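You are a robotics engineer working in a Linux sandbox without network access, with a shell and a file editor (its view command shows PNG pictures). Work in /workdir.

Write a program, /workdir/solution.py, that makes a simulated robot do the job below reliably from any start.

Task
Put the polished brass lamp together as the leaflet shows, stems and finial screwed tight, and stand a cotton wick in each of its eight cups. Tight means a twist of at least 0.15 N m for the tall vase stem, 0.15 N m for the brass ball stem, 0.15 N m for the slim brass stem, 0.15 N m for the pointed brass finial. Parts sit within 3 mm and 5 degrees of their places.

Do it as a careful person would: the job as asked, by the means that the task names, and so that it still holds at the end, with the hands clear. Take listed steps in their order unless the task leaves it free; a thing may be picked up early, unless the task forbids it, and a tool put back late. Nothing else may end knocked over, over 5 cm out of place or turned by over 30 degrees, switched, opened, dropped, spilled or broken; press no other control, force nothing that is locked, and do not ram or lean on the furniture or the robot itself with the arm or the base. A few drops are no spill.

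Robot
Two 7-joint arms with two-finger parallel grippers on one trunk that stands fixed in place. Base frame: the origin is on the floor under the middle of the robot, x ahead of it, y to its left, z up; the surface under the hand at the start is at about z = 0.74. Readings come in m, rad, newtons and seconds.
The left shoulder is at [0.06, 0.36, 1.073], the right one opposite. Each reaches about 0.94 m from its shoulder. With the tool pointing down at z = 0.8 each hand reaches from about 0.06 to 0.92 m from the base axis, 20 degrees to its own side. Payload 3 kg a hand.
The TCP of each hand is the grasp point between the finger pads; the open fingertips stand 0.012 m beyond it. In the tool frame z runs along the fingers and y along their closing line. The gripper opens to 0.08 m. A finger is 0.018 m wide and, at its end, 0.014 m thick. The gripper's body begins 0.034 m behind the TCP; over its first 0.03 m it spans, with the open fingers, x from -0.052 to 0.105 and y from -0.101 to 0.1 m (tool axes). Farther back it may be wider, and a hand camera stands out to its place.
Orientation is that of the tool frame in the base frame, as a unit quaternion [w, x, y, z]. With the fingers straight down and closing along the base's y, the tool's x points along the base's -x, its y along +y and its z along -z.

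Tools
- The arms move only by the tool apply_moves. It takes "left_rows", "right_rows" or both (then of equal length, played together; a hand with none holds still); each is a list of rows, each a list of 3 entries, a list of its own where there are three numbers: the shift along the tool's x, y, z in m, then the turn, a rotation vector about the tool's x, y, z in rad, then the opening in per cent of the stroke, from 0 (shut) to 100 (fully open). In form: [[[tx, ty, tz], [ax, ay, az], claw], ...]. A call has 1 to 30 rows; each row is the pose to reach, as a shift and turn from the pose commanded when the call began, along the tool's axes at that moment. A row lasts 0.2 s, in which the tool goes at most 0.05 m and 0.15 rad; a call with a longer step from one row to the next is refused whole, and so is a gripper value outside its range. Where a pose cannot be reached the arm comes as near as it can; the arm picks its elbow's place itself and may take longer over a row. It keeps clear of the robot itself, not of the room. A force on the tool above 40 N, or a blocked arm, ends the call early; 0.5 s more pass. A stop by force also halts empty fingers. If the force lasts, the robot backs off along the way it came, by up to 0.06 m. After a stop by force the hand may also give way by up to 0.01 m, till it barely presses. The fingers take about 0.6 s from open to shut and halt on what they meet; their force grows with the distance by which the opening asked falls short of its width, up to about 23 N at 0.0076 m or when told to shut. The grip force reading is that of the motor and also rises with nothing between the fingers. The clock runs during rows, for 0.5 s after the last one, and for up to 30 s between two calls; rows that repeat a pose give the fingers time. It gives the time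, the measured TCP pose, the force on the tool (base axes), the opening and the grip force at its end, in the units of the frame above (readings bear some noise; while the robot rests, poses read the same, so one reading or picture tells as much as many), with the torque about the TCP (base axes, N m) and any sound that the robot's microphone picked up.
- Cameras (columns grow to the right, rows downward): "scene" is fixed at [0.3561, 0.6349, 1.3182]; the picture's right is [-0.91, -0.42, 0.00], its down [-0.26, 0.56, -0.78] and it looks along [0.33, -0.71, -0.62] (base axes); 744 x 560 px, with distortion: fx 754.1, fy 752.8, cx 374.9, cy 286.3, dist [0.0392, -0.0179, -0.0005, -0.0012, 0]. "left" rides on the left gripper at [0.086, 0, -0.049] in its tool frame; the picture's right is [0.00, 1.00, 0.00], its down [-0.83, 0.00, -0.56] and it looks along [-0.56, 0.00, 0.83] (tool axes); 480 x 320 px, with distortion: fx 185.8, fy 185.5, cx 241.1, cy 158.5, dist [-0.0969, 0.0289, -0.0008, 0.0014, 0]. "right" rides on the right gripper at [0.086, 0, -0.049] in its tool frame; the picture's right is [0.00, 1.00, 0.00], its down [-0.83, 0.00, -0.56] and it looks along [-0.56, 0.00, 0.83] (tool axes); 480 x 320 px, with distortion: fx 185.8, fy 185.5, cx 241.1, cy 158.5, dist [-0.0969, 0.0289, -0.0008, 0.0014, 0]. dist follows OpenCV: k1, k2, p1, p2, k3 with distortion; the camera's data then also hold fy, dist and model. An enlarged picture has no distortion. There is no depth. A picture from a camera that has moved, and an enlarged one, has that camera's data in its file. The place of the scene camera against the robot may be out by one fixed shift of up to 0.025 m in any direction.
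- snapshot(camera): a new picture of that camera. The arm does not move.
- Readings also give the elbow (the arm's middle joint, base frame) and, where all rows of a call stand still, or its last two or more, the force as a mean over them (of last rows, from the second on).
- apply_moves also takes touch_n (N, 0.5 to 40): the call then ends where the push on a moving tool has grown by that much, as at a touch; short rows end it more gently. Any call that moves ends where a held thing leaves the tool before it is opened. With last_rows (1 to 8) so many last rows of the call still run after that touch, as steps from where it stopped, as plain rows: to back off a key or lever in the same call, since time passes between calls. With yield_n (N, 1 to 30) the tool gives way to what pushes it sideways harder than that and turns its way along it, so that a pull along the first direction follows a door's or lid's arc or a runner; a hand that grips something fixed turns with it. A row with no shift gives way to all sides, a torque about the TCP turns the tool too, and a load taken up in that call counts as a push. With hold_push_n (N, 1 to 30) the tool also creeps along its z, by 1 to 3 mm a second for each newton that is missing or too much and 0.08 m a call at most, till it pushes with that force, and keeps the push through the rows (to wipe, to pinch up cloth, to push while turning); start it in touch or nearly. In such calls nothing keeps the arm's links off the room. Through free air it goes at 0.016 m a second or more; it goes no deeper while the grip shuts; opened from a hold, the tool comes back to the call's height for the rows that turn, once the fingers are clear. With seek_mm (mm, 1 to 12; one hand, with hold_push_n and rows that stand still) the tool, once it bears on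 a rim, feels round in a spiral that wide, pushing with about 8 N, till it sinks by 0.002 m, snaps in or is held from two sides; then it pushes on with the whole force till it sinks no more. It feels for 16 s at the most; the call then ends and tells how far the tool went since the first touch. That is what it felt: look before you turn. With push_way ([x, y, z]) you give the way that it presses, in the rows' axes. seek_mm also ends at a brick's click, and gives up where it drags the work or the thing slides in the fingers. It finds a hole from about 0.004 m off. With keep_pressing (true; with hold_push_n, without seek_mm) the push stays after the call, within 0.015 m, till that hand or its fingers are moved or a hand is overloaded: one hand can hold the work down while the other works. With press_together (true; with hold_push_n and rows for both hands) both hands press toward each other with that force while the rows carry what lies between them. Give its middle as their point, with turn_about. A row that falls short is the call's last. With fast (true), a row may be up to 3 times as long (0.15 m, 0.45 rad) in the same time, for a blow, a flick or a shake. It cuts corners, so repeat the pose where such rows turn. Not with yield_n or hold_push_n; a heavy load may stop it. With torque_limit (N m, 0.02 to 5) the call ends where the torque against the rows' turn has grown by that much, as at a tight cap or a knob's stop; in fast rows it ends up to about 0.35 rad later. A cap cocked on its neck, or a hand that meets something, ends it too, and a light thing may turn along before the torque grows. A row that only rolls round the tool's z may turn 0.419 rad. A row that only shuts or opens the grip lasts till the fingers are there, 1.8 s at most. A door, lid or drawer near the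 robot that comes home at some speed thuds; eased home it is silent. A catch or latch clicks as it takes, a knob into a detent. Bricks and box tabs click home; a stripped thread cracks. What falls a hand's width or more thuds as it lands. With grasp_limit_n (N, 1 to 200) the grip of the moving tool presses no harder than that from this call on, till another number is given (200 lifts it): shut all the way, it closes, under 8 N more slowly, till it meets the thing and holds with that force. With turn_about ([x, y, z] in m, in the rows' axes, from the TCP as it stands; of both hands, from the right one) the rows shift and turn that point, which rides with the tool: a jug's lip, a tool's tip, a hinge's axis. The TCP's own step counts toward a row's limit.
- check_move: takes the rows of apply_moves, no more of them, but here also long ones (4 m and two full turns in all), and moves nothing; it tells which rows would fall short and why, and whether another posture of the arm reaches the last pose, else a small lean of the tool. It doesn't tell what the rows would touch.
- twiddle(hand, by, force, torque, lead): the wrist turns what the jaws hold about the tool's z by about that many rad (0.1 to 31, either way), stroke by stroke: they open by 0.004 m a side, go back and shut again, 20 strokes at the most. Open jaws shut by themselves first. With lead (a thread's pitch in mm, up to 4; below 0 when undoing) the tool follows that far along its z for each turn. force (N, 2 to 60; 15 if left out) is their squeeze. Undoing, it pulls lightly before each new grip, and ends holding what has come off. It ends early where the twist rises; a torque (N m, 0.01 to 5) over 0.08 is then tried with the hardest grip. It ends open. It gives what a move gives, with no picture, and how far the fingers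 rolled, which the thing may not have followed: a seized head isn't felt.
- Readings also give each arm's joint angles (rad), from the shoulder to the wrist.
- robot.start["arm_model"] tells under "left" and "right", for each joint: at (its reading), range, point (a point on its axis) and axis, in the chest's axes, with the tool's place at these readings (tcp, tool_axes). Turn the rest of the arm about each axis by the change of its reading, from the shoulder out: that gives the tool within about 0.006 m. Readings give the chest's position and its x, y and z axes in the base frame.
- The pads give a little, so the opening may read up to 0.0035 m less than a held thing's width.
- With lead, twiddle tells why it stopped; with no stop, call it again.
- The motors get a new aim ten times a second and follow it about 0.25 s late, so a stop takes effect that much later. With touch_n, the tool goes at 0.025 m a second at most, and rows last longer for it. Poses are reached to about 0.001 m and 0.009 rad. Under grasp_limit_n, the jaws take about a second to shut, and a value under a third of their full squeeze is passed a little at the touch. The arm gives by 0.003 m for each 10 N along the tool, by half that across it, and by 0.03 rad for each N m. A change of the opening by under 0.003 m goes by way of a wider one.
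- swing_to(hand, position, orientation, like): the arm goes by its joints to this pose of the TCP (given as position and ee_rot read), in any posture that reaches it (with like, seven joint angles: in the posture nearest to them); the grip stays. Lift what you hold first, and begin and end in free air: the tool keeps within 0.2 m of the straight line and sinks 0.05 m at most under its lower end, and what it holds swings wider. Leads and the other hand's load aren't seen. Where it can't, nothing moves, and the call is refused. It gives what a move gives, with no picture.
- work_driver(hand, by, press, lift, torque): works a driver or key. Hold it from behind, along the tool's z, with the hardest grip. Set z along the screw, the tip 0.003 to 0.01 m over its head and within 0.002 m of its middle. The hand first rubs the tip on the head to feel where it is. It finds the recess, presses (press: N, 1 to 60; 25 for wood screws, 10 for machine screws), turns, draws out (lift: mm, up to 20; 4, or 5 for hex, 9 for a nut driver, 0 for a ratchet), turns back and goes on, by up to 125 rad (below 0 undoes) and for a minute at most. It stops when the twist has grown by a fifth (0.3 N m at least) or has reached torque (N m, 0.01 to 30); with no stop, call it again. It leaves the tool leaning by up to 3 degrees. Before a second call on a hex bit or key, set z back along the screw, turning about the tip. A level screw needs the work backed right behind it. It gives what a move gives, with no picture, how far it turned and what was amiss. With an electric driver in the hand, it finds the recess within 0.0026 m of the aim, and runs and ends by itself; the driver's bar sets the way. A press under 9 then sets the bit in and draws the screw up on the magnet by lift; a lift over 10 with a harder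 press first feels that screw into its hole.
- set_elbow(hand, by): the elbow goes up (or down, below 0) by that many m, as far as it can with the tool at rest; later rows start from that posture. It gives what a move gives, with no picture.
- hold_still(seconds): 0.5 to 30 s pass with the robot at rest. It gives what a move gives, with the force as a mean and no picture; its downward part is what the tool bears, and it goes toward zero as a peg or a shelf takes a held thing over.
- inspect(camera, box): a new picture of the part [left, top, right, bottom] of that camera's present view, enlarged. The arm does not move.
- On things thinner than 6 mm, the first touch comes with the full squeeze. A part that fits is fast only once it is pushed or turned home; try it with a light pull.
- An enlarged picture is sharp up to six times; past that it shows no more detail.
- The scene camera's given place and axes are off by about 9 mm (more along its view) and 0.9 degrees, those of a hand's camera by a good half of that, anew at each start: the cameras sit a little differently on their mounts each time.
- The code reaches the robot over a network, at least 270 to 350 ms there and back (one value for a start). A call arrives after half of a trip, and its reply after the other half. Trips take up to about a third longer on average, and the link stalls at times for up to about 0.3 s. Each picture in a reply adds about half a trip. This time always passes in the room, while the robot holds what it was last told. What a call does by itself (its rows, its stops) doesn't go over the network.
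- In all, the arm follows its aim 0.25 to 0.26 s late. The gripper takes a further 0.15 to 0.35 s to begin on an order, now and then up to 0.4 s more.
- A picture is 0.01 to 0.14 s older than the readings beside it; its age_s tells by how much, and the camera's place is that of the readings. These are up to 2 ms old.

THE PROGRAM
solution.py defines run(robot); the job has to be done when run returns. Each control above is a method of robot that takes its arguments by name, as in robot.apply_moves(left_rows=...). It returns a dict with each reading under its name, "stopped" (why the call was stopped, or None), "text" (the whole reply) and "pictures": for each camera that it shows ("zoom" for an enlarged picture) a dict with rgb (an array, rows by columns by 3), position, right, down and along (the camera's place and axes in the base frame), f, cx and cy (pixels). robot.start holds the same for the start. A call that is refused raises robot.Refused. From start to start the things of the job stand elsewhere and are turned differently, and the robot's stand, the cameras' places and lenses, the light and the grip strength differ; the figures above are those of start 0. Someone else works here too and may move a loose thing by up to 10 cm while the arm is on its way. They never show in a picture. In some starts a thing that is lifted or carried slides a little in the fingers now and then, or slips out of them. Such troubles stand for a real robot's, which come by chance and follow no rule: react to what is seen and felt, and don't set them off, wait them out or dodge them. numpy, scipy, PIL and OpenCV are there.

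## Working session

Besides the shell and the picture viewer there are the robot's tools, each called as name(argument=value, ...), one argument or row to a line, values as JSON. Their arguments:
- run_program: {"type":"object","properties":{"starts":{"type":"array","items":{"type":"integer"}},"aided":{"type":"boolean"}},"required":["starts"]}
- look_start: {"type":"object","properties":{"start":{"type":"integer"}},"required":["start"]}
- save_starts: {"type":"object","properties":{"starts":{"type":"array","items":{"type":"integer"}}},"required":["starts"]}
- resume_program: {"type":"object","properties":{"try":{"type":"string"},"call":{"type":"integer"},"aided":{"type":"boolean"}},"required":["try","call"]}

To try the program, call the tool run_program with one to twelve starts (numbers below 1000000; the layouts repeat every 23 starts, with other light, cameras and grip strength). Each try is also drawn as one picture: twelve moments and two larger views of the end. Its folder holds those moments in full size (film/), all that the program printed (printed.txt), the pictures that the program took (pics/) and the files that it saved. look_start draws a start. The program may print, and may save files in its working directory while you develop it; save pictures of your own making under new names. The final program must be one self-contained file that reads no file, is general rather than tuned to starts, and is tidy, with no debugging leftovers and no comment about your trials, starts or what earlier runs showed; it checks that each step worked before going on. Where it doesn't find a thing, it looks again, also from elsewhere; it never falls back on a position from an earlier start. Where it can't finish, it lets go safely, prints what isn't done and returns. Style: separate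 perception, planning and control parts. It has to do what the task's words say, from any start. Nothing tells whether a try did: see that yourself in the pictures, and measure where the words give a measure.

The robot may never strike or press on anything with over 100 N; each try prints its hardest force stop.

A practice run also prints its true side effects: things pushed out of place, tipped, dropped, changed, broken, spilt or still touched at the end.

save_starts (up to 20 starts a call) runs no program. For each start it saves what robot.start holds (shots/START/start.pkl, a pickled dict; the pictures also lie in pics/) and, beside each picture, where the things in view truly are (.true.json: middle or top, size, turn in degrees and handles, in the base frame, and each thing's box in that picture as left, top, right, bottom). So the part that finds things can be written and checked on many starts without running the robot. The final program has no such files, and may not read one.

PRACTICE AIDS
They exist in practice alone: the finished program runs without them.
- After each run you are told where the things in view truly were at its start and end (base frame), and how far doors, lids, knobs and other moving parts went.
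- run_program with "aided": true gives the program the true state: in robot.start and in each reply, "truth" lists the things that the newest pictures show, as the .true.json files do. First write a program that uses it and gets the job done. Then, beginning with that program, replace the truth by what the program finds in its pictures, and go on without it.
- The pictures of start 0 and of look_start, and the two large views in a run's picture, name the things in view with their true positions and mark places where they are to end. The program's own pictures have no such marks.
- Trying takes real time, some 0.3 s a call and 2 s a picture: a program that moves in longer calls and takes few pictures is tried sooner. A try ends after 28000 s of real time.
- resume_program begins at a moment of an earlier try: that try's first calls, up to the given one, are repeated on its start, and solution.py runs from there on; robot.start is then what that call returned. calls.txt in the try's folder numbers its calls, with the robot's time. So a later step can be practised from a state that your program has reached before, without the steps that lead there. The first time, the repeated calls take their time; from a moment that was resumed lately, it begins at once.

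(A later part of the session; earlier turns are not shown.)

```bash
cd /workdir; cat src/h_arm.py src/i_space.py
```

```text
# --------------------------------------------------------------------------
# Planning
# --------------------------------------------------------------------------

FULL_OPENING = 0.08
MAX_ROWS = 30
FINGERS_DOWN = np.diag([-1.0, 1.0, -1.0])


def hand_axes(yaw, pitch=0.0):
    """Tool axes. At no yaw the camera is on the robot's side; a pitch above 0 lowers the camera."""
    return turn(UP * yaw) @ turn([0, -pitch, 0]) @ FINGERS_DOWN


def stacked(poses):
    return np.array([pose.at for pose in poses]), np.array([pose.axes for pose in poses])


def ball_box(corner, opposite, radius, slack):
    """Fill a box (mm) with balls. Each row is a centre, a radius and the room that the ball wants round it."""
    spans = []
    for low, high in zip(np.minimum(corner, opposite), np.maximum(corner, opposite)):
        inner = max(high - low - 2 * radius, 0)
        spans.append((low + high) / 2 + np.linspace(-inner / 2, inner / 2, int(np.ceil(inner / radius / 1.2)) + 1))
    return np.array([(*centre, radius, slack) for centre in itertools.product(*spans)]) * MM


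def finger_balls(opening):
    half = opening / 2 / MM
    boxes = [ball_box((-9, side * half, -10), (9, side * (half + 14), 12), 6, 2) for side in (-1, 1)]
    boxes += [ball_box((-11, side * (half + 2), -38), (11, side * (half + 26), -10), 10, 2) for side in (-1, 1)]
    return np.concatenate(boxes)


def load_balls(part, held):
    """Balls round a part that the hand holds at this pose."""
    radius = min(part.radius, 0.02)
    ring = [(part.radius - radius) * np.array([np.cos(angle), np.sin(angle), 0])
            for angle in np.linspace(0, 2 * np.pi, 1 + int(np.ceil((part.radius - radius) / 0.004)))]
    centres = np.array([point + UP * height for point in ring for height in np.arange(0.008, part.height, 0.02)])
    return np.c_[held.outward(centres), np.full((len(centres), 2), (radius, 0.0))]


GRIPPER_BALLS = np.concatenate([
    ball_box((-22, -101, -56), (22, 101, -34.5), 11, 4),
    ball_box((-31, -103, -122), (31, 103, -45), 31, 4),
    ball_box((-53, -19, -88), (-28, 19, -45), 10, 4),
    ball_box((95, 0, -67), (95, 0, -67), 25, 4),
    ball_box((68, 0, -79), (68, 0, -79), 9, 4),
    ball_box((52, 0, -87), (52, 0, -87), 9, 4),
    ball_box((-42, -98, -168), (42, -40, -112), 28, 5),
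    ball_box((0, 0, -310), (0, 0, -100), 48, 6)])


class Arm:
    """The geometry of one arm: what it reaches, and where its links then lie."""

    UPPER, FORE = 0.3266, 0.3928
    FOREARM = np.array([(share, aside, 0.057, 0.01) for share in (0.0, 0.15, 0.3, 0.45) for aside in (-0.065, 0, 0.065)]
                       + [(share, 0, 0.075, 0.01) for share in (0.6, 0.8, 1.0)])

    def __init__(self, side):
        self.side = side
        self.sign = 1 if side == "left" else -1
        self.shoulder = np.array([0.06, 0.36 * self.sign, 1.073])
        self.rest = Pose(np.array([0.38, 0.44 * self.sign, 1.1]), hand_axes(0))

    def joints(self, at, axes):
        """Where the wrist and the elbow are for these tool poses, with the elbow up, and how far the wrist is bent."""
        along = axes[:, :, 2]
        flange = at - 0.207 * along
        forearm = unit(flange - self.shoulder)
        lateral = unit(np.cross(UP, forearm))
        for _ in range(3):
            hinge = np.cross(forearm, along)
            hinge = unit(hinge * np.sign((hinge * lateral).sum(1, keepdims=True)) + 0.05 * lateral)
            wrist = flange + 0.088 * unit(np.cross(hinge, along))
            span = np.linalg.norm(wrist - self.shoulder, axis=1, keepdims=True)
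            way = (wrist - self.shoulder) / span
            out = np.clip((self.UPPER ** 2 - self.FORE ** 2 + span ** 2) / (2 * span), -self.UPPER, self.UPPER)
            elbow = self.shoulder + out * way + np.sqrt(self.UPPER ** 2 - out ** 2) * unit(UP - way * way[:, 2:])
            forearm = unit(wrist - elbow)
        bend = np.arctan2((np.cross(forearm, along) * hinge).sum(1), (forearm * along).sum(1))
        return wrist, elbow, hinge, bend

    def ease(self, poses):
        """How far within its limits the arm is at these tool poses, as a length. Below 0 is out of reach."""
        at, axes = stacked(poses)
        wrist, _, hinge, bend = self.joints(at, axes)
        span = np.linalg.norm(wrist - self.shoulder, axis=1)
        roll = np.arctan2((axes[:, :, 0] * hinge).sum(1), (axes[:, :, 1] * hinge).sum(1))
        roll = wrap(0.785 * self.sign - roll)
        return np.min([0.703 - span, span - 0.225, 0.1 * (2.7 - abs(roll)), 0.03 * (bend + 0.2),
                       at[:, 1] * self.sign + 0.18], axis=0)

    def link_balls(self, at, axes):
        """Centres of balls along the forearm, for these tool poses."""
        wrist, elbow, hinge, _ = self.joints(at, axes)
        return wrist[:, None] + self.FOREARM[:, :1] * (elbow - wrist)[:, None] + self.FOREARM[:, 1:2] * hinge[:, None]

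    def bearing(self, point):
        return np.arctan2(*(point - self.shoulder)[1::-1])

    def yaw_and_lean(self, pose):
        """Split a tool pose's turn into a yaw within the wrist's range and a lean."""
        level = Pose(pose.at, pose.axes @ FINGERS_DOWN)
        middle = self.bearing(pose.at) - 0.785 * self.sign
        yaw = middle + wrap(level.yaw - middle)
        return yaw, Rotation.from_matrix(turn(-UP * yaw) @ level.axes).as_rotvec()

    def between(self, start, goal, shares):
        """Poses at these shares of the way from one tool pose to another."""
        (yaw0, lean0), (yaw1, lean1) = self.yaw_and_lean(start), self.yaw_and_lean(goal)
        shares = np.reshape(shares, (-1, 1))
        axes = turn(UP * (yaw0 + shares * (yaw1 - yaw0))) @ turn(lean0 + shares * (lean1 - lean0)) @ FINGERS_DOWN
        return [Pose(*pair) for pair in zip(start.at + shares * (goal.at - start.at), axes)]

    def steps(self, start, goal, pace):
        """How many rows a move takes."""
        (yaw0, lean0), (yaw1, lean1) = self.yaw_and_lean(start), self.yaw_and_lean(goal)
        swing, tip = abs(yaw1 - yaw0), np.linalg.norm(lean1 - lean0)
        angle = np.hypot(swing, tip + 0.4 * swing * max(np.linalg.norm(lean0), np.linalg.norm(lean1)))
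        return int(np.ceil(max(np.linalg.norm(goal.at - start.at) / pace, angle / 0.135, 1)))

    def legs(self, start, goal, pace):
        """Rows for a straight move that eases in and out, as lists short enough for one call each."""
        count = self.steps(start, goal, pace)
        if count > MAX_ROWS - 6:
            middle = self.between(start, goal, 0.5)[0]
            return self.legs(start, middle, pace) + self.legs(middle, goal, pace)
        speeds = np.r_[0.5, np.ones(count - 1), 0.45, 0.15]
        return [self.between(start, goal, np.cumsum(speeds) / speeds.sum())]


FAR = 0.13


class NoWay(Trouble):
    """There is no free way to a pose."""


@cache
def envelope(part):
    """Distances from all that a part sweeps when it is spun, by height and radius, a millimetre to a cell."""
    free = np.ones((int((part.height + 2 * FAR) / MM), int((part.radius + FAR) / MM)), np.uint8)
    for solid in part.solids:
        offset = np.hypot(*solid.at[:2])
        outline = np.r_[solid.outline, solid.outline * (-1, 1)] + (offset, solid.at[2] + FAR)
        if offset:
            outline = cv2.convexHull(np.r_[outline, outline + (SPOUT, 0)].astype(np.float32))[:, 0]
        cv2.fillPoly(free, [np.round(outline / MM).astype(np.int32)], 0)
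    return (ndimage.distance_transform_edt(free) - ndimage.distance_transform_edt(1 - free)).astype(np.float32) * MM


def distance_from(things, points):
    """How far each point is from the nearest of these things, up to FAR."""
    nearest = np.full(points.shape[:-1], FAR)
    for thing in things:
        table = envelope(thing.part)
        near = ((points - thing.middle) ** 2).sum(-1) < (np.hypot(thing.part.radius, thing.part.height / 2) + FAR) ** 2
        if near.any():
            local = thing.pose.inward(points[near])
            rows = np.clip((local[:, 2] + FAR) / MM + 0.5, 0, len(table) - 1).astype(int)
            columns = np.minimum(np.hypot(local[:, 0], local[:, 1]) / MM + 0.5, table.shape[1] - 1).astype(int)
            nearest[near] = np.minimum(nearest[near], table[rows, columns])
    return nearest


class Clutter:
    """All that stands on the table and is no part of the lamp, as a map of heights."""

    CELL = 5 * MM
    TALLEST = 0.29

    def __init__(self, heights=None, rough=None):
        self.shape = area_grid(self.CELL, 0).shape[:2]
        self.heights = np.full(self.shape, self.TALLEST) if heights is None else heights
        rough = self.heights > 0 if rough is None else rough
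        self.open_table = ndimage.distance_transform_edt(~rough) * self.CELL
        levels = np.arange(0, self.heights.max() + FAR, self.CELL)
        free = (levels > self.heights[..., None]) | (self.heights[..., None] == 0)
        self.field = ((ndimage.distance_transform_edt(free) - 0.5) * self.CELL).astype(np.float32)

    @classmethod
    def mapped(cls, points, things):
        """Make the map from points on edges. Points round the lamp's parts, and stray ones, are left out."""
        grid = area_grid(cls.CELL, TABLE_Z)
        keep = points[:, 2] > TABLE_Z + 4 * MM
        for thing in things:
            keep &= ((apart(points, thing.pose.at) > thing.part.radius + 0.017)
                     | (points[:, 2] > TABLE_Z + thing.part.height + 0.022))
        boards = find_boards(points[keep])
        for board in boards:
            keep &= ~board.holds(points)
        points = points[keep]
        points = points[cKDTree(points).query_ball_point(points, 0.012, return_length=True) >= 18]
        heights = np.zeros(grid.shape[:2])
        cells = np.minimum(np.round((points[:, :2] - AREA[0]) / cls.CELL), np.array(heights.shape) - 1).astype(int)
        np.maximum.at(heights, tuple(cells.T), points[:, 2] - TABLE_Z)
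        rough = ndimage.binary_fill_holes(ndimage.binary_closing(heights > 0, iterations=3) | (heights > 0))
        heights = ndimage.grey_closing(heights, size=(3, 3))
        heights = np.max([heights * (heights > 0.016)] + [board.heights(grid) for board in boards], axis=0)
        return cls(heights, rough | (heights > 0))

    def distance(self, points):
        cells = (points - (*AREA[0], TABLE_Z)) / self.CELL
        inside = np.clip(cells, 0, np.array(self.field.shape) - 1)
        within = ndimage.map_coordinates(self.field, inside.reshape(-1, 3).T, order=1).reshape(points.shape[:-1])
        return within + np.linalg.norm(cells - inside, axis=-1) * self.CELL

    def bare_within(self, points):
        """How far from these points the table is bare."""
        cells = (points[..., :2] - AREA[0]) / self.CELL
        return ndimage.map_coordinates(self.open_table, cells.reshape(-1, 2).T, order=1).reshape(points.shape[:-1])


@dataclass
class Space:
    """What a hand has to keep clear of. Snug things are those that the fingers work on: they may come close."""

    clutter: Clutter
    things: list
    snug: tuple = ()

    def distance(self, points):
        return np.minimum(self.clutter.distance(points), distance_from(self.things, points))

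    def room(self, arm, poses, opening, load=None):
        """The room to spare round the arm at each of these tool poses. Below 0 won't do."""
        at, axes = stacked(poses)
        balls = np.concatenate([GRIPPER_BALLS, finger_balls(opening)] + ([] if load is None else [load]))
        centres = np.concatenate([arm.link_balls(at, axes), at[:, None] + balls[:, :3] @ axes.swapaxes(1, 2)], axis=1)
        radii, slack = np.concatenate([arm.FOREARM[:, 2:], balls[:, 3:]]).T
        room = (self.distance(centres) - radii - slack).min(1)
        body = np.s_[:len(arm.FOREARM) + len(GRIPPER_BALLS)]
        above = (centres[:, body, 2] - TABLE_Z - radii[body] - slack[body]).min(1)
        close = (distance_from(self.snug, centres[:, body]) - radii[body]).min(1)
        return np.min([room, above, np.where(close < 0.5 * MM, close - 0.5 * MM, FAR)], axis=0)

    def sees(self, eye, thing):
        """How far the line of sight to a thing stays from all else."""
        line = np.linspace(thing.middle + unit(eye - thing.middle) * 0.015, eye, 60)
        others = [other for other in self.things if other is not thing]
        return float(replace(self, things=others).distance(line).min())

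    def route(self, arm, start, goal, opening, load=None):
        """Tool poses that lead from one pose to another, short and with room to spare."""
        least = min(0.0, *self.room(arm, [start, goal], opening, load) - 3 * MM)
        tightest = min(0.0, *arm.ease([start, goal])) - 5 * MM
        lifts = (0.0, 0.04, 0.09, 0.15, 0.22, 0.3)
        middle = arm.between(start, goal, 0.5)[0]
        inward = unit(on_table(arm.rest.at) - on_table(middle.at))
        vias = [Pose(on_table(middle.at) + inward * pull + UP * (height - TABLE_Z), middle.axes)
                for pull in (0.0, 0.12, 0.25) for height in (max(start.at[2], goal.at[2]), 1.17)]
        nodes = [start.shifted(UP * lift) for lift in lifts] + [goal.shifted(UP * lift) for lift in lifts] + vias
        first, last = 0, len(lifts)

        @cache
        def crampedness(one, other):
            shares = np.linspace(0, 1, arm.steps(nodes[one], nodes[other], 0.015) + 1)
            poses = arm.between(nodes[one], nodes[other], shares)
            if arm.ease(poses).min() < tightest:
                return np.inf
            room = self.room(arm, poses, opening, load).min()
            straight_up = max(one, other) < last or last <= min(one, other) <= max(one, other) < 2 * last
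            return np.inf if room < least else 0.0 if straight_up else 20 * max(0.025 - room, 0)

        def length(path):
            return sum(np.linalg.norm(nodes[a].at - nodes[b].at) + 0.03 for a, b in itertools.pairwise(path))

        paths = [list(dict.fromkeys((first, up, *via, down, last))) for up in range(last)
                 for down in range(last, 2 * last) for via in [()] + [(i,) for i in range(2 * last, len(nodes))]]
        best, lowest = None, np.inf
        for path in sorted(paths, key=length):
            cost = length(path)
            for leg in itertools.pairwise(path):
                if cost < lowest:
                    cost += crampedness(*leg)
            if cost < lowest:
                best, lowest = path, cost
        if best is None:
            raise NoWay(f"the {arm.side} arm finds no free way")
        return [nodes[i] for i in best[1:]]
```

```bash
cd /workdir; cat src/j_plan.py src/p_scout.py
```

```text
ARMS = {side: Arm(side) for side in SIDES}
YAWS = np.radians(np.arange(0, 360, 10))
PITCHES = (0.0, 0.2, -0.2, 0.4, -0.4, 0.55, -0.6, 0.7, -0.75, 0.85, -0.9)
HOVER = 0.11
NEAREST = 0.42


@dataclass
class Lamp:
    """The parts that are together so far, from the foot up, and the wicks in their cups."""

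    parts: list
    wicks: list = field(default_factory=list)

    @property
    def things(self):
        return self.parts + self.wicks

    @property
    def seat(self):
        """Where the next part is to rest."""
        return self.parts[-1].pose.outward(UP * self.parts[-1].part.seat)

    @property
    def stem(self):
        """The part whose stud stands out at the top."""
        return next(thing for thing in self.parts[::-1] if thing.part is FOOT or thing.part.lead)

    @property
    def tip(self):
        return self.stem.pose.outward(UP * self.stem.part.height)

    def move(self, change):
        for thing in self.things:
            thing.pose = change @ thing.pose

    def grown(self, count):
        """The lamp as it will be with so many parts."""
        lamp = Lamp(list(self.parts), list(self.wicks))
        for part in BRASS_PARTS[len(lamp.parts):count]:
            lamp.parts.append(Thing(part, Pose(lamp.seat)))
        return lamp


@dataclass
class Spot:
    """A place where a part is taken or left: what is round it, and how the hand may work there."""

    base: np.ndarray
    space: Space
    lift: float = HOVER
    yaws: np.ndarray = field(default_factory=lambda: YAWS)
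    steep: bool = False
    twiddled: bool = False


@dataclass
class Grasp:
    """A way to take a part: by which arm, and with which tool pose."""

    arm: Arm
    pose: Pose
    pitch: float
    cost: float


def jaw_gap(part):
    """The opening with which the fingers pass down beside a part."""
    return min(part.grip_width + 0.014, FULL_OPENING)


def usual_hold(part, pitch):
    """A part's pose in the tool's frame when it is gripped. The fingertips are as low at any pitch."""
    rise = max(0.012 * (np.cos(pitch) - 1) + 0.009 * abs(np.sin(pitch)), 0)
    return Pose(UP * (part.grip_height + rise), hand_axes(0, pitch)).inverse()


def stance(arm, part, spot, held):
    """The best tool pose at which a part that is held so stands on this spot, and its cost. It may be endless."""
    poses = [upright(*spot.base, yaw) @ held.inverse() for yaw in spot.yaws]
    lifts = np.linspace(0, spot.lift, 2 + int(spot.lift / 0.035))
    spare = np.min([arm.ease([pose.shifted(UP * lift) for pose in poses]) for lift in lifts[[0, -1]]], axis=0)
    for lift in lifts:
        left = np.flatnonzero(spare > 0)
        if len(left):
            room = spot.space.room(arm, [poses[i].shifted(UP * lift) for i in left], jaw_gap(part))
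            spare[left] = np.minimum(spare[left], room)
    if spot.twiddled:
        spare = ndimage.minimum_filter1d(spare, 11, mode="wrap")
    turned = np.array([wrap(Pose(pose.at, pose.axes @ FINGERS_DOWN).yaw - arm.bearing(pose.at)) for pose in poses])
    costs = np.where(spare > 0, 40 * np.maximum(0.02 - spare, 0) + 0.08 * abs(turned), np.inf)
    return costs.min() + 0.3 * apart(spot.base, arm.shoulder), poses[costs.argmin()]


def find_grasp(part, source, target=None, arms=tuple(ARMS.values())):
    """The best way to take a part from one spot so that the same grip sets it on another, or None."""
    best = None
    for pitch, arm in itertools.product(PITCHES[:1] if target and target.steep else PITCHES, arms):
        cost = 1.2 * abs(pitch)
        if best and best.cost < cost + 0.4:
            continue
        extra, pose = stance(arm, part, source, usual_hold(part, pitch))
        cost += extra
        if target and cost < np.inf:
            cost += stance(arm, part, target, usual_hold(part, pitch))[0]
        if cost < (best.cost if best else np.inf):
            best = Grasp(arm, pose, pitch, cost)
    return best


@dataclass
class Bench:
    """All that is known of the table, and the choices that follow from it."""

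    clutter: Clutter
    loose: list = field(default_factory=list)
    lamp: Lamp = field(default_factory=lambda: Lamp([]))
    extent: np.ndarray = None

    def space(self, without=(), snug=()):
        things = [thing for thing in self.loose + self.lamp.things if thing not in (*without, *snug)]
        return Space(self.clutter, things, tuple(snug))

    def spot_of(self, thing, base=None):
        """The spot where a loose thing stands, or would stand. A dish is taken with the camera between two cups."""
        there = thing if base is None else Thing(thing.part, Pose(base))
        spot = Spot(there.pose.at, self.space([thing], [there]), 0.05 if thing.part is FOOT else HOVER)
        if base is None and thing.part.cups:
            sector = 2 * np.pi / len(thing.part.cups)
            spot.yaws = YAWS[abs(wrap(YAWS - thing.pose.yaw, sector)) < sector / 2 - 0.43]
        return spot

    def seat_for(self, part, without=()):
        """The spot on the lamp's top for its next part."""
        seat, yaws = self.lamp.seat, YAWS
        if part is DISH3:
            lower = next(thing for thing in self.lamp.parts if thing.part is DISH5)
            yaws = lower.pose.yaw + np.arange(15) * 2 * np.pi / 15
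        snug = [self.lamp.parts[-1], self.lamp.stem, Thing(part, Pose(seat))]
        return Spot(seat, self.space(without, snug), self.lamp.tip[2] - seat[2] + 0.04, yaws, True, bool(part.lead))

    def cup_for(self, dish, index, without=()):
        """The spot in one of a dish's cups."""
        base = dish.pose.outward(dish.part.cups[index])
        return Spot(base, self.space(without, [dish, Thing(WICK, Pose(base))]), 0.05)

    def ahead(self, part, lamp):
        """The bench as it will be when this part's turn comes, if the lamp is built where this one stands."""
        count = len(BRASS_PARTS) if part is WICK else BRASS_PARTS.index(part)
        gone = BRASS_PARTS[:BRASS_PARTS.index(SLIM) if part is WICK else count]
        return replace(self, loose=[thing for thing in self.loose if thing.part not in gone], lamp=lamp.grown(count))

    def handy(self, thing, lamp, base=None):
        """Tell whether one grip will bring a thing to the lamp, from where it stands or from this base."""
        later = self.ahead(thing.part, lamp)
        source = later.spot_of(thing, base)
        if apart(source.base, lamp.seat) < FOOT.radius + thing.part.radius + 0.012:
            return False
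        if thing.part is WICK:
            targets = [later.cup_for(later.lamp.parts[-2], i, [thing]) for i in range(len(DISH3.cups))]
        else:
            targets = [later.seat_for(thing.part, [thing])]
        grasp = find_grasp(thing.part, source)
        if grasp is None or grasp.cost > 1.3:
            return False
        return sum(find_grasp(thing.part, source, target) is not None for target in targets) > len(targets) / 2

    def bare_places(self, radius):
        """Places among the lamp's parts where the table is bare of clutter within this radius."""
        places = area_grid(0.01, TABLE_Z).reshape(-1, 3)
        hull = Delaunay(np.r_[self.extent, np.minimum(self.extent, (NEAREST, np.inf))])
        places = places[hull.find_simplex(places[:, :2]) >= 0]
        return places[self.clutter.bare_within(places) > radius + 0.012]

    def choose_site(self):
        """Where to build the lamp: within both arms' reach, clear of the clutter and near to where the foot is."""
        foot = self.lamp.parts[0].pose.at
        places = np.r_[[foot], self.bare_places(FOOT.radius)]
        reach = np.max([apart(places, arm.shoulder) for arm in ARMS.values()], axis=0)
        headroom = np.min([self.clutter.distance(places + UP * height) for height in (0.13, 0.2, 0.28)], axis=0)
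        excess = np.maximum([reach - 0.695, abs(places[:, 1]) - 0.09, 0.5 - places[:, 0], 0.125 - headroom], 0).sum(0)
        cost = 8 * apart(places, foot) + 80 * excess
        cost[1:] += 1.5
        for thing in self.loose:
            in_the_way = apart(places, thing.pose.at) < FOOT.radius + thing.part.radius + 0.014
            shaded = np.full(len(places), thing.part not in BRASS_PARTS[:6])
            for arm in ARMS.values():
                wrist = thing.pose.at + 0.09 * unit(on_table(arm.shoulder) - thing.pose.at)
                if apart(thing.pose.at, arm.shoulder) < 0.78:
                    shaded &= np.minimum(apart(places, thing.pose.at), apart(places, wrist) - 0.04) < 0.14
            cost += np.maximum(in_the_way * (3 if thing.part.cups else 1.2), shaded)
        return places[cost.argmin()]

    def parking_places(self, thing, near, lamp):
        """Free places to stand a thing on, off the lamp's site, the nearest first."""
        places = self.bare_places(thing.part.radius + 0.01)
        for other in self.loose + self.lamp.parts[:1]:
            if other is not thing:
                places = places[apart(places, other.pose.at) > thing.part.radius + other.part.radius + 0.03]
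        reach = np.min([apart(places, arm.shoulder) for arm in ARMS.values()], axis=0)
        cost = apart(places, near) + 4 * np.maximum(0.22 - apart(places, lamp.seat), 0) + 4 * np.maximum(reach - 0.68, 0)
        chosen = []
        for place in places[np.argsort(cost)]:
            if len(chosen) < 30 and all(apart(place, other) > 0.04 for other in chosen):
                chosen.append(place)
        return chosen

    def plan_shift(self, thing, lamp):
        """A grasp and a spot that bring an awkward thing to where it will be handy, or None."""
        source = self.spot_of(thing)
        if find_grasp(thing.part, source):
            for place in self.parking_places(thing, thing.pose.at, lamp):
                target = self.spot_of(thing, place)
                grasp = find_grasp(thing.part, source, target)
                if grasp and self.handy(thing, lamp, place):
                    return grasp, target
        return None


def posts(arm, yaw=0.0, offset=0.0):
    """Tool poses from which one hand looks over its half of the table."""
    poses = []
    for row, x in enumerate((0.42, 0.55, 0.68, 0.79)):
        for y in (0.12, 0.3, 0.48)[::-1 if row % 2 == 0 else 1]:
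            poses.append(Pose(np.array([x + offset, arm.sign * (y - offset), 1.08]), hand_axes(yaw * arm.sign)))
    return [pose for pose, ease in zip(poses, arm.ease(poses)) if ease > 0]


def all_posts(yaw=0.0, offset=0.0):
    return [(arm, pose) for arm in ARMS.values() for pose in posts(arm, yaw, offset)]


def calibration_posts(arm):
    """Tool poses above all clutter that differ much in their turn, so that a camera's mount shows."""
    tour = ((0.5, 0.25, 0.0, 0.4), (0.62, 0.2, -1.3, 0.0), (0.62, 0.12, -1.3, 0.35), (0.58, 0.06, 0.0, 0.0),
            (0.62, 0.0, 1.2, 0.0), (0.62, 0.1, 0.3, -0.35))
    return [Pose(np.array([x, arm.sign * y, 1.08]), hand_axes(arm.sign * yaw, pitch)) for x, y, yaw, pitch in tour]


class Scout:
    """Takes the hands' cameras round the table and keeps the bench up to date. One hand rests while the other works."""

    def __init__(self, hands, bench):
        self.hands, self.bench = hands, bench
        self.sightings, self.boards = [], []

    def rest(self, hand):
        if np.linalg.norm(hand.aim.at - hand.arm.rest.at) > 0.01:
            hand.travel(hand.arm.rest, self.bench.space())

    def call(self, arm):
        """Send the other hand to its rest, and give this arm's hand."""
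        for hand in self.hands.values():
            if hand.arm is not arm:
                self.rest(hand)
        return self.hands[arm.side]

    def visit(self, stops):
        """Go to each of these pairs of an arm and a tool pose that can be got to. Yields its number and the hand."""
        for number, (arm, pose) in enumerate(stops):
            space = self.bench.space()
            if arm.ease([pose])[0] > 0 and space.room(arm, [pose], FULL_OPENING)[0] > 0.01:
                hand = self.call(arm)
                hand.opening = FULL_OPENING
                try:
                    hand.travel(pose, space)
                except NoWay:
                    continue
                yield number, hand

    def sweep(self, stops):
        return [hand.look() for _, hand in self.visit(stops)]

    def calibrate_from_afar(self, things):
        """Learn the cameras' mounts from enlarged pictures of the largest parts."""
        marks = sorted((replace(thing) for thing in things if thing.part not in (COLLAR, RING)),
                       key=lambda thing: -thing.part.radius)
        for _, hand in self.visit([(arm, pose) for arm in list(ARMS.values())[::-1] for pose in calibration_posts(arm)]):
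            view = hand.preview()
            seen = [mark for mark in marks if clearest([view], mark.pose.at, 1, 30)
                    and np.linalg.norm(mark.pose.at - view.pose.at) < 0.56]
            self.sightings += [(hand.zoom_on([mark], 0.02), mark) for mark in seen[:2]]
        calibrate(self.sightings)

    def examine(self, guesses, stops):
        """Take an enlarged picture of each spot from the post that shows it best, and test what it may be."""
        space = self.bench.space()
        stops = [(arm, pose) for arm, pose in stops if space.room(arm, [pose], FULL_OPENING)[0] > 0.01]
        previews = [self.hands[arm.side].preview(pose) for arm, pose in stops]
        chosen = []
        for things in guesses:
            costs = [np.linalg.norm(view.pose.at - things[0].middle)
                     + 30 * max(0.012 - space.sees(view.pose.at, things[0]), 0)
                     + (not clearest([view], things[0].pose.at, 1)) for view in previews]
            chosen.append(int(np.argmin(costs)))
        wanted = sorted(set(chosen))
        results = []
        for number, hand in self.visit([stops[i] for i in wanted]):
            for things in (things for things, post in zip(guesses, chosen) if post == wanted[number]):
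                view = hand.zoom_on(things, 0.02)
                results.append([recognise(thing, view) for thing in things])
        return results

    def identify(self, views, stops, parts, allowed):
        """Find as many of these parts as can be, at places that are allowed."""
        kinds = [part for part in BRASS_PARTS if part in parts]
        guesses = [[thing for score, thing in options[:3] if score > options[0][0] - 0.2]
                   for options in guess_brass(views, kinds) if allowed(options[0][1].pose.at)]
        count = parts.count(WICK)
        brass = [things[0] for things in guesses]
        spots = wick_spots(views, lambda spot: allowed(spot) and not covered(spot, brass)) if count else []
        results = self.examine(guesses + [[Thing(WICK, Pose(spot))] for spot in spots[:count]], stops)
        if len(surest_wicks(results, count)) < count:
            results += self.examine([[Thing(WICK, Pose(spot))] for spot in spots[count:count + 6]], stops)
        brass = share_out([options for options in results if options[0][1].part is not WICK], 0.45)
        return [thing for _, thing in brass] + surest_wicks(results, count)

    def search(self, parts, stops, views=None):
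        """Look for these parts where no known thing stands. Gives those that are still missing."""
        known = self.bench.loose + self.bench.lamp.things
        views = views or self.sweep(stops)
        for view in views:
            view.blockers = [*view.blockers, *self.boards]
        found = self.identify(views, stops, parts, lambda place: not covered(place, known)
                              and not any(board.heights(place) for board in self.boards))
        self.bench.loose += found
        missing = list(parts)
        for thing in found:
            missing.remove(thing.part)
        return missing

    def survey(self):
        """Calibrate the cameras, map the clutter and find all parts."""
        for hand in self.hands.values():
            hand.move(Pose(on_table(hand.aim.at) + UP * (hand.arm.rest.at[2] - TABLE_Z), hand.aim.axes))
        stops = all_posts()
        views = self.sweep(stops)
        for hand in self.hands.values():
            hand.camera.learn_grey([view for view in views if view.camera is hand.camera])
        self.calibrate_from_afar([thing for _, thing in share_out(guess_brass(views, BRASS_PARTS), 0.5)])
        points = stereo_points(views)
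        self.boards = find_boards(points[points[:, 2] > TABLE_Z + 0.115])
        self.bench.clutter = Clutter.mapped(points[points[:, 2] > TABLE_Z + 0.115], [])
        missing = self.search([*BRASS_PARTS] + [WICK] * 8, stops, views)
        for yaw, offset in ((-0.7, 0.05), (0.7, -0.03)):
            if missing:
                missing = self.search(missing, all_posts(yaw, offset))
        if FOOT in missing:
            raise Trouble("the lamp foot was not found")
        self.bench.clutter = Clutter.mapped(points, self.bench.loose)
        self.bench.extent = np.array([thing.pose.at[:2] for thing in self.bench.loose])
        self.bench.lamp.parts = [thing for thing in self.bench.loose if thing.part is FOOT]
        self.bench.loose.remove(self.bench.lamp.parts[0])
```

```bash
cd /workdir; cat src/r_work.py src/s_job.py; cat dev/hook.py dev/t11.py dev/build.sh
```

```text
class Lost(Trouble):
    """A thing is not where it was thought to be."""


class Shifted(Trouble):
    """A thing was found off its place, so that the plan for it no longer holds."""


class HoleSearch:
    """A belief about where a stud truly is, which each miss with the bore narrows down."""

    def __init__(self, centre, capture):
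        steps = np.arange(-3, 3.01, 0.2) * MM
        offsets = np.array([(x, y, 0) for x in steps for y in steps])
        spread = np.linalg.norm(offsets, axis=1)
        self.places, self.capture = centre + offsets, capture
        self.belief = np.exp(-0.5 * (spread / (0.45 * MM)) ** 2) + 0.03 * np.exp(-0.5 * (spread / (1.3 * MM)) ** 2)

    def catches(self, aims):
        return np.exp(-(apart(aims[..., None, :], self.places) / self.capture) ** 3)

    def best(self):
        return self.places[(self.catches(self.places) @ self.belief).argmax()]

    def missed(self, aim):
        self.belief *= 1 - 0.85 * self.catches(aim)


class Worker:
    """The skills of a hand with one part: taking it, standing it, putting it on the stud and screwing it."""

    TORQUE = 0.25

    def __init__(self, hand, bench):
        self.hand, self.bench = hand, bench

    def around(self, thing):
        """The models that may hide this thing from the hand's camera."""
        near = [other for other in self.bench.loose + self.bench.lamp.things
                if other is not thing and apart(other.pose.at, thing.pose.at) < other.part.radius + 0.07
                and other.pose.at[2] + other.part.height > thing.pose.at[2] + 3 * MM]
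        return [other.model for other in near]

    def sight(self, thing, reach):
        """Look closely at a thing and correct its pose. Gives the picture."""
        self.follow_load()
        view = self.hand.zoom_on([thing], reach + 5 * MM)
        self.follow_load(view)
        pose, support = locate(thing, view, reach, self.around(thing))
        note("sight", thing, pose, support)
        if support < 0.45:
            raise Lost(f"the {thing.part.name} is not where it was")
        thing.pose = pose
        return view

    def follow_load(self, view=None):
        hand = self.hand
        if hand.load:
            hand.load.pose = (hand.tool_in(view) if view else hand.pose) @ hand.held

    def take(self, thing, grasp, lift=HOVER):
        """Pick up a thing that stands, looking at it again on the way down."""
        hand, part, planned = self.hand, thing.part, thing.pose.at

        def over(height):
            return grasp.pose.shifted(thing.pose.at - planned + UP * height)

        hand.opening = jaw_gap(part)
        hand.travel(over(HOVER), self.bench.space())
        views = [self.sight(thing, 0.02)]
        if apart(thing.pose.at, planned) > 6 * MM:
            raise Shifted(f"the {part.name} has moved")
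        hand.move(over(0.036), pace=0.025)
        views.append(self.sight(thing, 4 * MM))
        pose, _ = fit(thing.model, views, STANDING, 2 * MM, self.around(thing))
        note("both", thing, pose, _)
        if abs(pose.at[2] - thing.pose.at[2]) > 2 * MM:
            thing.pose = Pose(pose.at, thing.pose.axes)
        if hand.feel(over(0), 6) and hand.pose.at[2] > over(3 * MM).at[2]:
            hand.move(over(HOVER), pace=0.02)
            raise Lost(f"the fingers met something on their way to the {part.name}")
        hand.grip(0, grasp_limit_n=8 if part is WICK else 200)
        if not -4.5 * MM < hand.width - part.grip_width < 3 * MM:
            hand.grip(jaw_gap(part))
            hand.move(over(HOVER), pace=0.02)
            raise Lost(f"the fingers did not shut on the {part.name}")
        view = hand.zoom_on([thing], 6 * MM)
        pose, support = fit(thing.model, [view], SLIDING, 2 * MM, self.around(thing))
        note("gripped", thing, pose, support)
        thing.pose = pose if support > 0.35 else thing.pose
        hand.load, hand.held = thing, hand.tool_in(view).inverse() @ thing.pose
        note("held", thing, hand.held, support)
        hand.move(hand.aim.shifted(UP * 0.008), pace=0.004)
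        hand.move(hand.aim.shifted(UP * (lift - 0.008)), pace=0.02)

    def check_hold(self):
        """See whether the part has slid in the fingers, and note how it sits now. Tells whether it has."""
        hand, thing = self.hand, self.hand.load
        self.follow_load()
        view = hand.zoom_on([thing], 0.012)
        self.follow_load(view)
        pose, support, before = refit_held(thing, hand.tool_in(view), view)
        shift = np.linalg.norm(pose.at - thing.pose.at)
        note("hold", thing, pose, support, before, shift, hand.tool_in(view).inverse() @ pose)
        if max(support, before) < 0.3:
            raise Lost(f"the {thing.part.name} can't be made out in the fingers")
        slid = shift > 0.7 * MM and support > before + 0.1
        if slid:
            thing.pose, hand.held = pose, hand.tool_in(view).inverse() @ pose
        return slid

    def carry_to(self, spot, aside=0.0):
        """Carry the part to over this spot. Gives the turn with which it is to stand there."""
        hand, thing = self.hand, self.hand.load
        for _ in range(3):
            cost, pose = stance(hand.arm, thing.part, spot, hand.held)
            if cost == np.inf:
                raise NoWay(f"the {thing.part.name} can't be set down as it is held")
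            hand.travel(pose.shifted(UP * spot.lift - aside * pose.axes[:, 0]), self.bench.space([thing]), 0.025)
            yaw = (pose @ hand.held).yaw
            if not self.check_hold():
                break
        return yaw

    def tool_for(self, base, yaw):
        return upright(*base, yaw) @ self.hand.held.inverse()

    def base_now(self):
        return (self.hand.pose @ self.hand.held).at

    def let_go(self, lift):
        """Open the fingers and rise clear of the part."""
        hand = self.hand
        self.follow_load()
        hand.grip(jaw_gap(hand.load.part))
        hand.load = None
        hand.move(hand.aim.shifted(UP * lift), pace=0.015)

    def stand(self, spot):
        """Set the part down on the table."""
        hand, thing = self.hand, self.hand.load
        yaw = self.carry_to(spot)
        hand.move(self.tool_for(spot.base + UP * 0.009, yaw), pace=0.02)
        if thing.part is WICK:
            hand.feel(self.tool_for(spot.base + UP * 0.3 * MM, yaw), 3, 1.5 * MM)
        elif not hand.feel(self.tool_for(spot.base - UP * 0.008, yaw), 5, 1.5 * MM):
            raise Trouble(f"the {thing.part.name} found no ground")
        self.let_go(0.07)
        thing.pose = upright(*thing.pose.at[:2], spot.base[2], thing.pose.yaw)
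        self.sight(thing, 6 * MM)

    def sight_lamp(self, top):
        """Look closely at this part of the lamp, and correct the whole lamp's place by it."""
        before = top.pose
        try:
            view = self.sight(top, 8 * MM)
            shift, turned = top.pose.at - before.at, top.pose.axes
        finally:
            top.pose = before
        self.bench.lamp.move(Pose(shift))
        top.pose = Pose(top.pose.at, turned)
        if np.linalg.norm(shift) > 5 * MM:
            raise Shifted("the lamp has moved")
        return view

    def stud_place(self):
        """Where the tip of the lamp's stud is."""
        lamp = self.bench.lamp
        view = self.sight_lamp(lamp.parts[-1])
        if lamp.stem is not lamp.parts[-1]:
            pose, _ = fit(lamp.stem.model, [view], SLIDING[:2] * 0.06, MM, self.around(lamp.stem))
            note("stud", lamp.stem, pose, _)
            lamp.move(Pose(pose.at - lamp.stem.pose.at))
        return lamp.tip

    def hover(self, base, yaw, tolerance):
        """Come down to hold the part at this place, and do it again till the arm's own error is small."""
        correction = np.zeros(3)
        for _ in range(4):
            self.hand.move(*(self.tool_for(base + correction + UP * rise, yaw) for rise in (5 * MM, 0)), pace=0.008)
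            error = (self.base_now() - base) * (1, 1, 0)
            note("hover", error)
            if np.linalg.norm(error) < tolerance:
                break
            correction -= 0.8 * error

    def thread_on(self, spot):
        """Lower the part over the lamp's stud till it rests."""
        hand, part = self.hand, self.hand.load.part
        yaw = self.carry_to(spot, 0.03 if part.cups else 0.0)
        tip = self.stud_place()
        stud_radius = self.bench.lamp.stem.part.solids[0].outline[-3, 0]
        search = HoleSearch(tip, 0.3 * stud_radius)
        hand.move(self.tool_for(tip + UP * 0.025, yaw), pace=0.015)
        for _ in range(14):
            self.hover(search.best() + UP * 2 * MM, yaw, 0.5 * search.capture)
            blocked = hand.feel(hand.aim.shifted(-UP * 6 * MM), 2.5, 0.8 * MM)
            note("peck", blocked, self.base_now() - tip)
            if not blocked or self.base_now()[2] < tip[2] - 2.5 * MM:
                break
            search.missed(self.base_now())
            hand.move(hand.aim.shifted(UP * 4 * MM), pace=0.004)
            self.check_hold()
        else:
            raise Trouble(f"the {part.name} does not go over the stud")
        rest = self.bench.lamp.seat[2] + (5 * MM if part.lead else 0)
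        hand.feel(hand.aim.shifted(UP * (rest - 3 * MM - self.base_now()[2])), 8, 2 * MM)
        note("rest", self.base_now() - tip, self.base_now()[2] - rest)

    def screw(self, thing):
        """Turn a part that sits on the stud till it is tight."""
        hand, part = self.hand, thing.part
        hand.opening = part.grip_width + 8 * MM
        hand.load = None
        hand.grip(hand.opening)
        for _ in range(4):
            reply = hand.twiddle(by=31, force=15, torque=self.TORQUE, lead=part.lead)
            if "torque asked" in (reply["stopped"] or ""):
                return
        raise Trouble(f"the {part.name} does not come tight")

    def mount(self, spot):
        """Put the part on the lamp, screw it tight if it has a thread, and see that it sits."""
        thing, lamp = self.hand.load, self.bench.lamp
        self.thread_on(spot)
        self.follow_load()
        if thing.part.lead:
            self.screw(thing)
            self.hand.grip(jaw_gap(thing.part))
            self.hand.move(self.hand.aim.shifted(UP * 0.045), pace=0.015)
        else:
            self.let_go(0.06)
        seat = lamp.seat
        thing.pose = upright(*seat, thing.pose.yaw)
        self.bench.loose.remove(thing)
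        lamp.parts.append(thing)
        self.sight(thing, 4 * MM)
        thing.pose = Pose(seat, thing.pose.axes)

    def set_wick(self, spot, dish, index):
        """Stand the wick in a cup."""
        hand, thing, lamp = self.hand, self.hand.load, self.bench.lamp
        yaw = self.carry_to(spot)
        self.sight_lamp(dish)
        floor = dish.pose.outward(dish.part.cups[index])
        self.hover(floor + UP * 0.009, yaw, 0.7 * MM)
        hand.feel(hand.aim.shifted(UP * (floor[2] + 1.0 * MM - self.base_now()[2])), 3, 1.5 * MM)
        note("cup", self.base_now() - floor)
        self.let_go(0.045)
        thing.pose = Pose(floor)
        self.bench.loose.remove(thing)
        lamp.wicks.append(thing)
        self.sight(thing, 4 * MM)


class Job:
    def __init__(self, robot):
        readings = dict(robot.start)
        self.hands = {side: Hand(robot, side, readings) for side in SIDES}
        self.bench = Bench(Clutter())
        self.scout = Scout(self.hands, self.bench)
        self.vetted = set()

    def worker(self, arm):
        return Worker(self.scout.call(arm), self.bench)

    def shift(self, thing, grasp, target):
        worker = self.worker(grasp.arm)
        note("SHIFT", thing, grasp.pitch, target.base)
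        worker.take(thing, grasp, target.lift)
        worker.stand(target)

    def persist(self, step, *arguments):
        for _ in range(3):
            try:
                return step(*arguments)
            except Shifted as trouble:
                note("RETRY", trouble)
        raise Trouble("no luck")

    def make_handy(self, thing, lamp):
        if self.bench.handy(thing, lamp):
            return self.vetted.add(thing)
        plan = self.bench.plan_shift(thing, lamp)
        if plan:
            self.shift(thing, *plan)
            self.vetted.add(thing)

    def clear_the_way(self, lamp):
        for thing in sorted(self.bench.loose, key=lambda thing: apart(thing.pose.at, lamp.seat)):
            if thing not in self.vetted:
                self.persist(self.make_handy, thing, lamp)

    def settle_foot(self, site):
        foot = self.bench.lamp.parts[0]
        if apart(site, foot.pose.at) > 5 * MM:
            target = self.bench.spot_of(foot, site)
            self.shift(foot, find_grasp(FOOT, self.bench.spot_of(foot), target), target)

    def add_part(self, part):
        thing = next(thing for thing in self.bench.loose if thing.part is part)
        target = self.bench.seat_for(part, [thing])
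        grasp = find_grasp(part, self.bench.spot_of(thing), target)
        note("PART", thing, grasp.arm.side, grasp.cost)
        worker = self.worker(grasp.arm)
        worker.take(thing, grasp)
        worker.mount(target)

    def add_wick(self, dish, index):
        options = []
        for thing in self.bench.loose:
            if thing.part is WICK:
                target = self.bench.cup_for(dish, index, [thing])
                grasp = find_grasp(WICK, self.bench.spot_of(thing), target)
                if grasp:
                    options.append((grasp.cost, thing, grasp, target))
        _, thing, grasp, target = min(options, key=lambda option: option[0])
        note("WICK", thing, grasp.arm.side, grasp.pitch, grasp.cost)
        worker = self.worker(grasp.arm)
        worker.take(thing, grasp)
        worker.set_wick(target, dish, index)

    def do(self):
        bench = self.bench
        self.scout.survey()
        site = bench.choose_site()
        self.clear_the_way(Lamp([Thing(FOOT, Pose(site))]))
        self.persist(self.settle_foot, site)
        for part in BRASS_PARTS[1:]:
            self.clear_the_way(bench.lamp)
            self.persist(self.add_part, part)
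            if part in (DISH5, FINIAL):
                dish = next(thing for thing in bench.lamp.parts[::-1] if thing.part.cups)
                for index in range(len(dish.part.cups)):
                    self.persist(self.add_wick, dish, index)
        for hand in self.hands.values():
            self.scout.rest(hand)


def run(robot):
    Job(robot).do()

# ---- dev hook ----
import pickle as _pk, time as _tm, traceback as _tb, builtins as _bi
_LOG=open('log.txt','w'); _REC=open('rec.pkl','wb')
def log(*a):
    print(*a,file=_LOG); _LOG.flush()
def _fmt(a):
    if isinstance(a,Thing): return a.part.name.replace(' ','_')+str((a.pose.at*1000).round(1))
    if isinstance(a,Pose): return 'P'+str((a.at*1000).round(1))+str(np.degrees(Rotation.from_matrix(a.axes if a.axes[2,2]>0 else FINGERS_DOWN@a.axes).as_rotvec()).round(1))
    if isinstance(a,np.ndarray): return str((a*1000).round(2))
    if isinstance(a,float): return '%.4g'%a
    return str(a)
def note(*a): log('>',*map(_fmt,a))
np.set_printoptions(suppress=True)
def _pack(r):
    r=dict(r)
    if r.get('pictures'): r['pictures']={k:dict(p,rgb=cv2.imencode('.png',p['rgb'],[cv2.IMWRITE_PNG_COMPRESSION,1])[1]) for k,p in r['pictures'].items()}
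    return r
class _Rec:
    def __init__(s,robot):
        s._r=robot; s.start=robot.start; s.Refused=robot.Refused; s.n=0; s.truth=robot.start.get('truth'); s.tag=''
        _pk.dump(('start',{},_pack(robot.start),''),_REC)
    def __getattr__(s,name):
        def call(**kw):
            s.n+=1
            try: r=getattr(s._r,name)(**kw)
            except s.Refused as e:
                log(s.n,name,'REFUSED',e); _pk.dump((name,kw,str(e),s.tag),_REC); _REC.flush(); raise
            _pk.dump((name,kw,_pack(r),s.tag),_REC); _REC.flush()
            if r.get('truth'): s.truth=r['truth']
            side=kw.get('hand') or ('left' if 'left_rows' in kw else 'right')
            o={k:v for k,v in kw.items() if not k.endswith('rows')}
            if 'time' in r and name not in('snapshot',):
                g=lambda k:r[side+'_'+k]
                ex=[l for l in r['text'].split('\n') if not l.startswith(('time','left_','right_','chest')) and 'joints allow' not in l]
                log(f"#{s.n} {r['time']:.0f}s {name[:5]} {side[0]} n{len(kw.get(side+'_rows',[]))}",g('position'),'F',g('ft_force'),'w',g('grip_width'),g('grip_force'),o or '',[e[:90] for e in ex] or '')
            else: pass
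            return r
        return call
_run=run
def run(robot):
    global ROBOT
    ROBOT=_Rec(robot); t=_tm.process_time()
    try: _run(ROBOT)
    except Exception:
        log(_tb.format_exc()); print('CRASH',_tb.format_exc()[-300:])
    log('cpu',_tm.process_time()-t)
exec(open('/workdir/dev/lib.py').read())
import time
def name(t): return t.part.name.split()[0 if t.part is not WICK else 1]+str(t.pose.at[:2].round(2))
for s in sys.argv[1:]:
    b=pickle.load(open(f'tmp/b{s}.pkl','rb')); t0=time.time()
    site=b.choose_site(); foot=b.lamp.parts[0]; print('==',s,'foot',foot.pose.at[:2],'site',site[:2])
    lamp=Lamp([Thing(FOOT,Pose(site))])
    for rnd in range(2):
      for t in sorted(b.loose,key=lambda t:apart(t.pose.at,site)):
        if not b.handy(t,lamp):
            p=b.plan_shift(t,lamp)
            print('  shift',name(t),p and (p[0].arm.side,p[0].pitch,round(p[0].cost,2),p[1].base[:2].round(2)))
            if p: t.pose=Pose(p[1].base)
      if rnd==0:
        g=find_grasp(FOOT,b.spot_of(foot),b.spot_of(foot,site)); print('  foot',g and (g.arm.side,g.pitch,round(g.cost,2)),round(time.time()-t0,1)); foot.pose=Pose(site)
    out=[]
    for part in BRASS_PARTS[1:]:
        t=next(t for t in b.loose if t.part is part); sp=b.seat_for(part,[t]); g=find_grasp(part,b.spot_of(t),sp)
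        out.append((part.name[:4],g and (g.arm.side[0],round(float(g.cost),1))))
        if g:
            held=usual_hold(part,0); c,pose=stance(g.arm,part,sp,held)
            b.space([t]).route(g.arm,g.pose.shifted(UP*HOVER),pose.shifted(UP*sp.lift),.03,load_balls(part,held))
        b.loose.remove(t); t.pose=Pose(sp.base); b.lamp.parts.append(t)
        if part in (DISH5,FINIAL):
            d=t if part is DISH5 else b.lamp.parts[-2]
            for i in range(len(d.part.cups)):
                for w in sorted([w for w in b.loose if w.part is WICK],key=lambda w:apart(w.pose.at,site)):
                    sp=b.cup_for(d,i,[w]); g=find_grasp(WICK,b.spot_of(w),sp)
                    if g: break
                out.append(g and (g.arm.side[0],g.pitch,round(float(g.cost),1)))
                if g:
                    held=usual_hold(WICK,g.pitch); c,pose=stance(g.arm,WICK,sp,held)
                    b.space([w]).route(g.arm,g.pose.shifted(UP*HOVER),pose.shifted(UP*sp.lift),.02,load_balls(WICK,held))
                    b.loose.remove(w); w.pose=Pose(sp.base); b.lamp.wicks.append(w)
    print('  ',out,round(time.time()-t0,1))
#!/bin/bash
# build.sh [extra dev files]: dev build with the recorder; build.sh final: the clean file
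cd /workdir
if [ "$1" = final ]; then cat src/*.py > solution.py; else cat src/*.py "$@" dev/hook.py > solution.py; fi
python -m py_compile solution.py && wc -l solution.py
```

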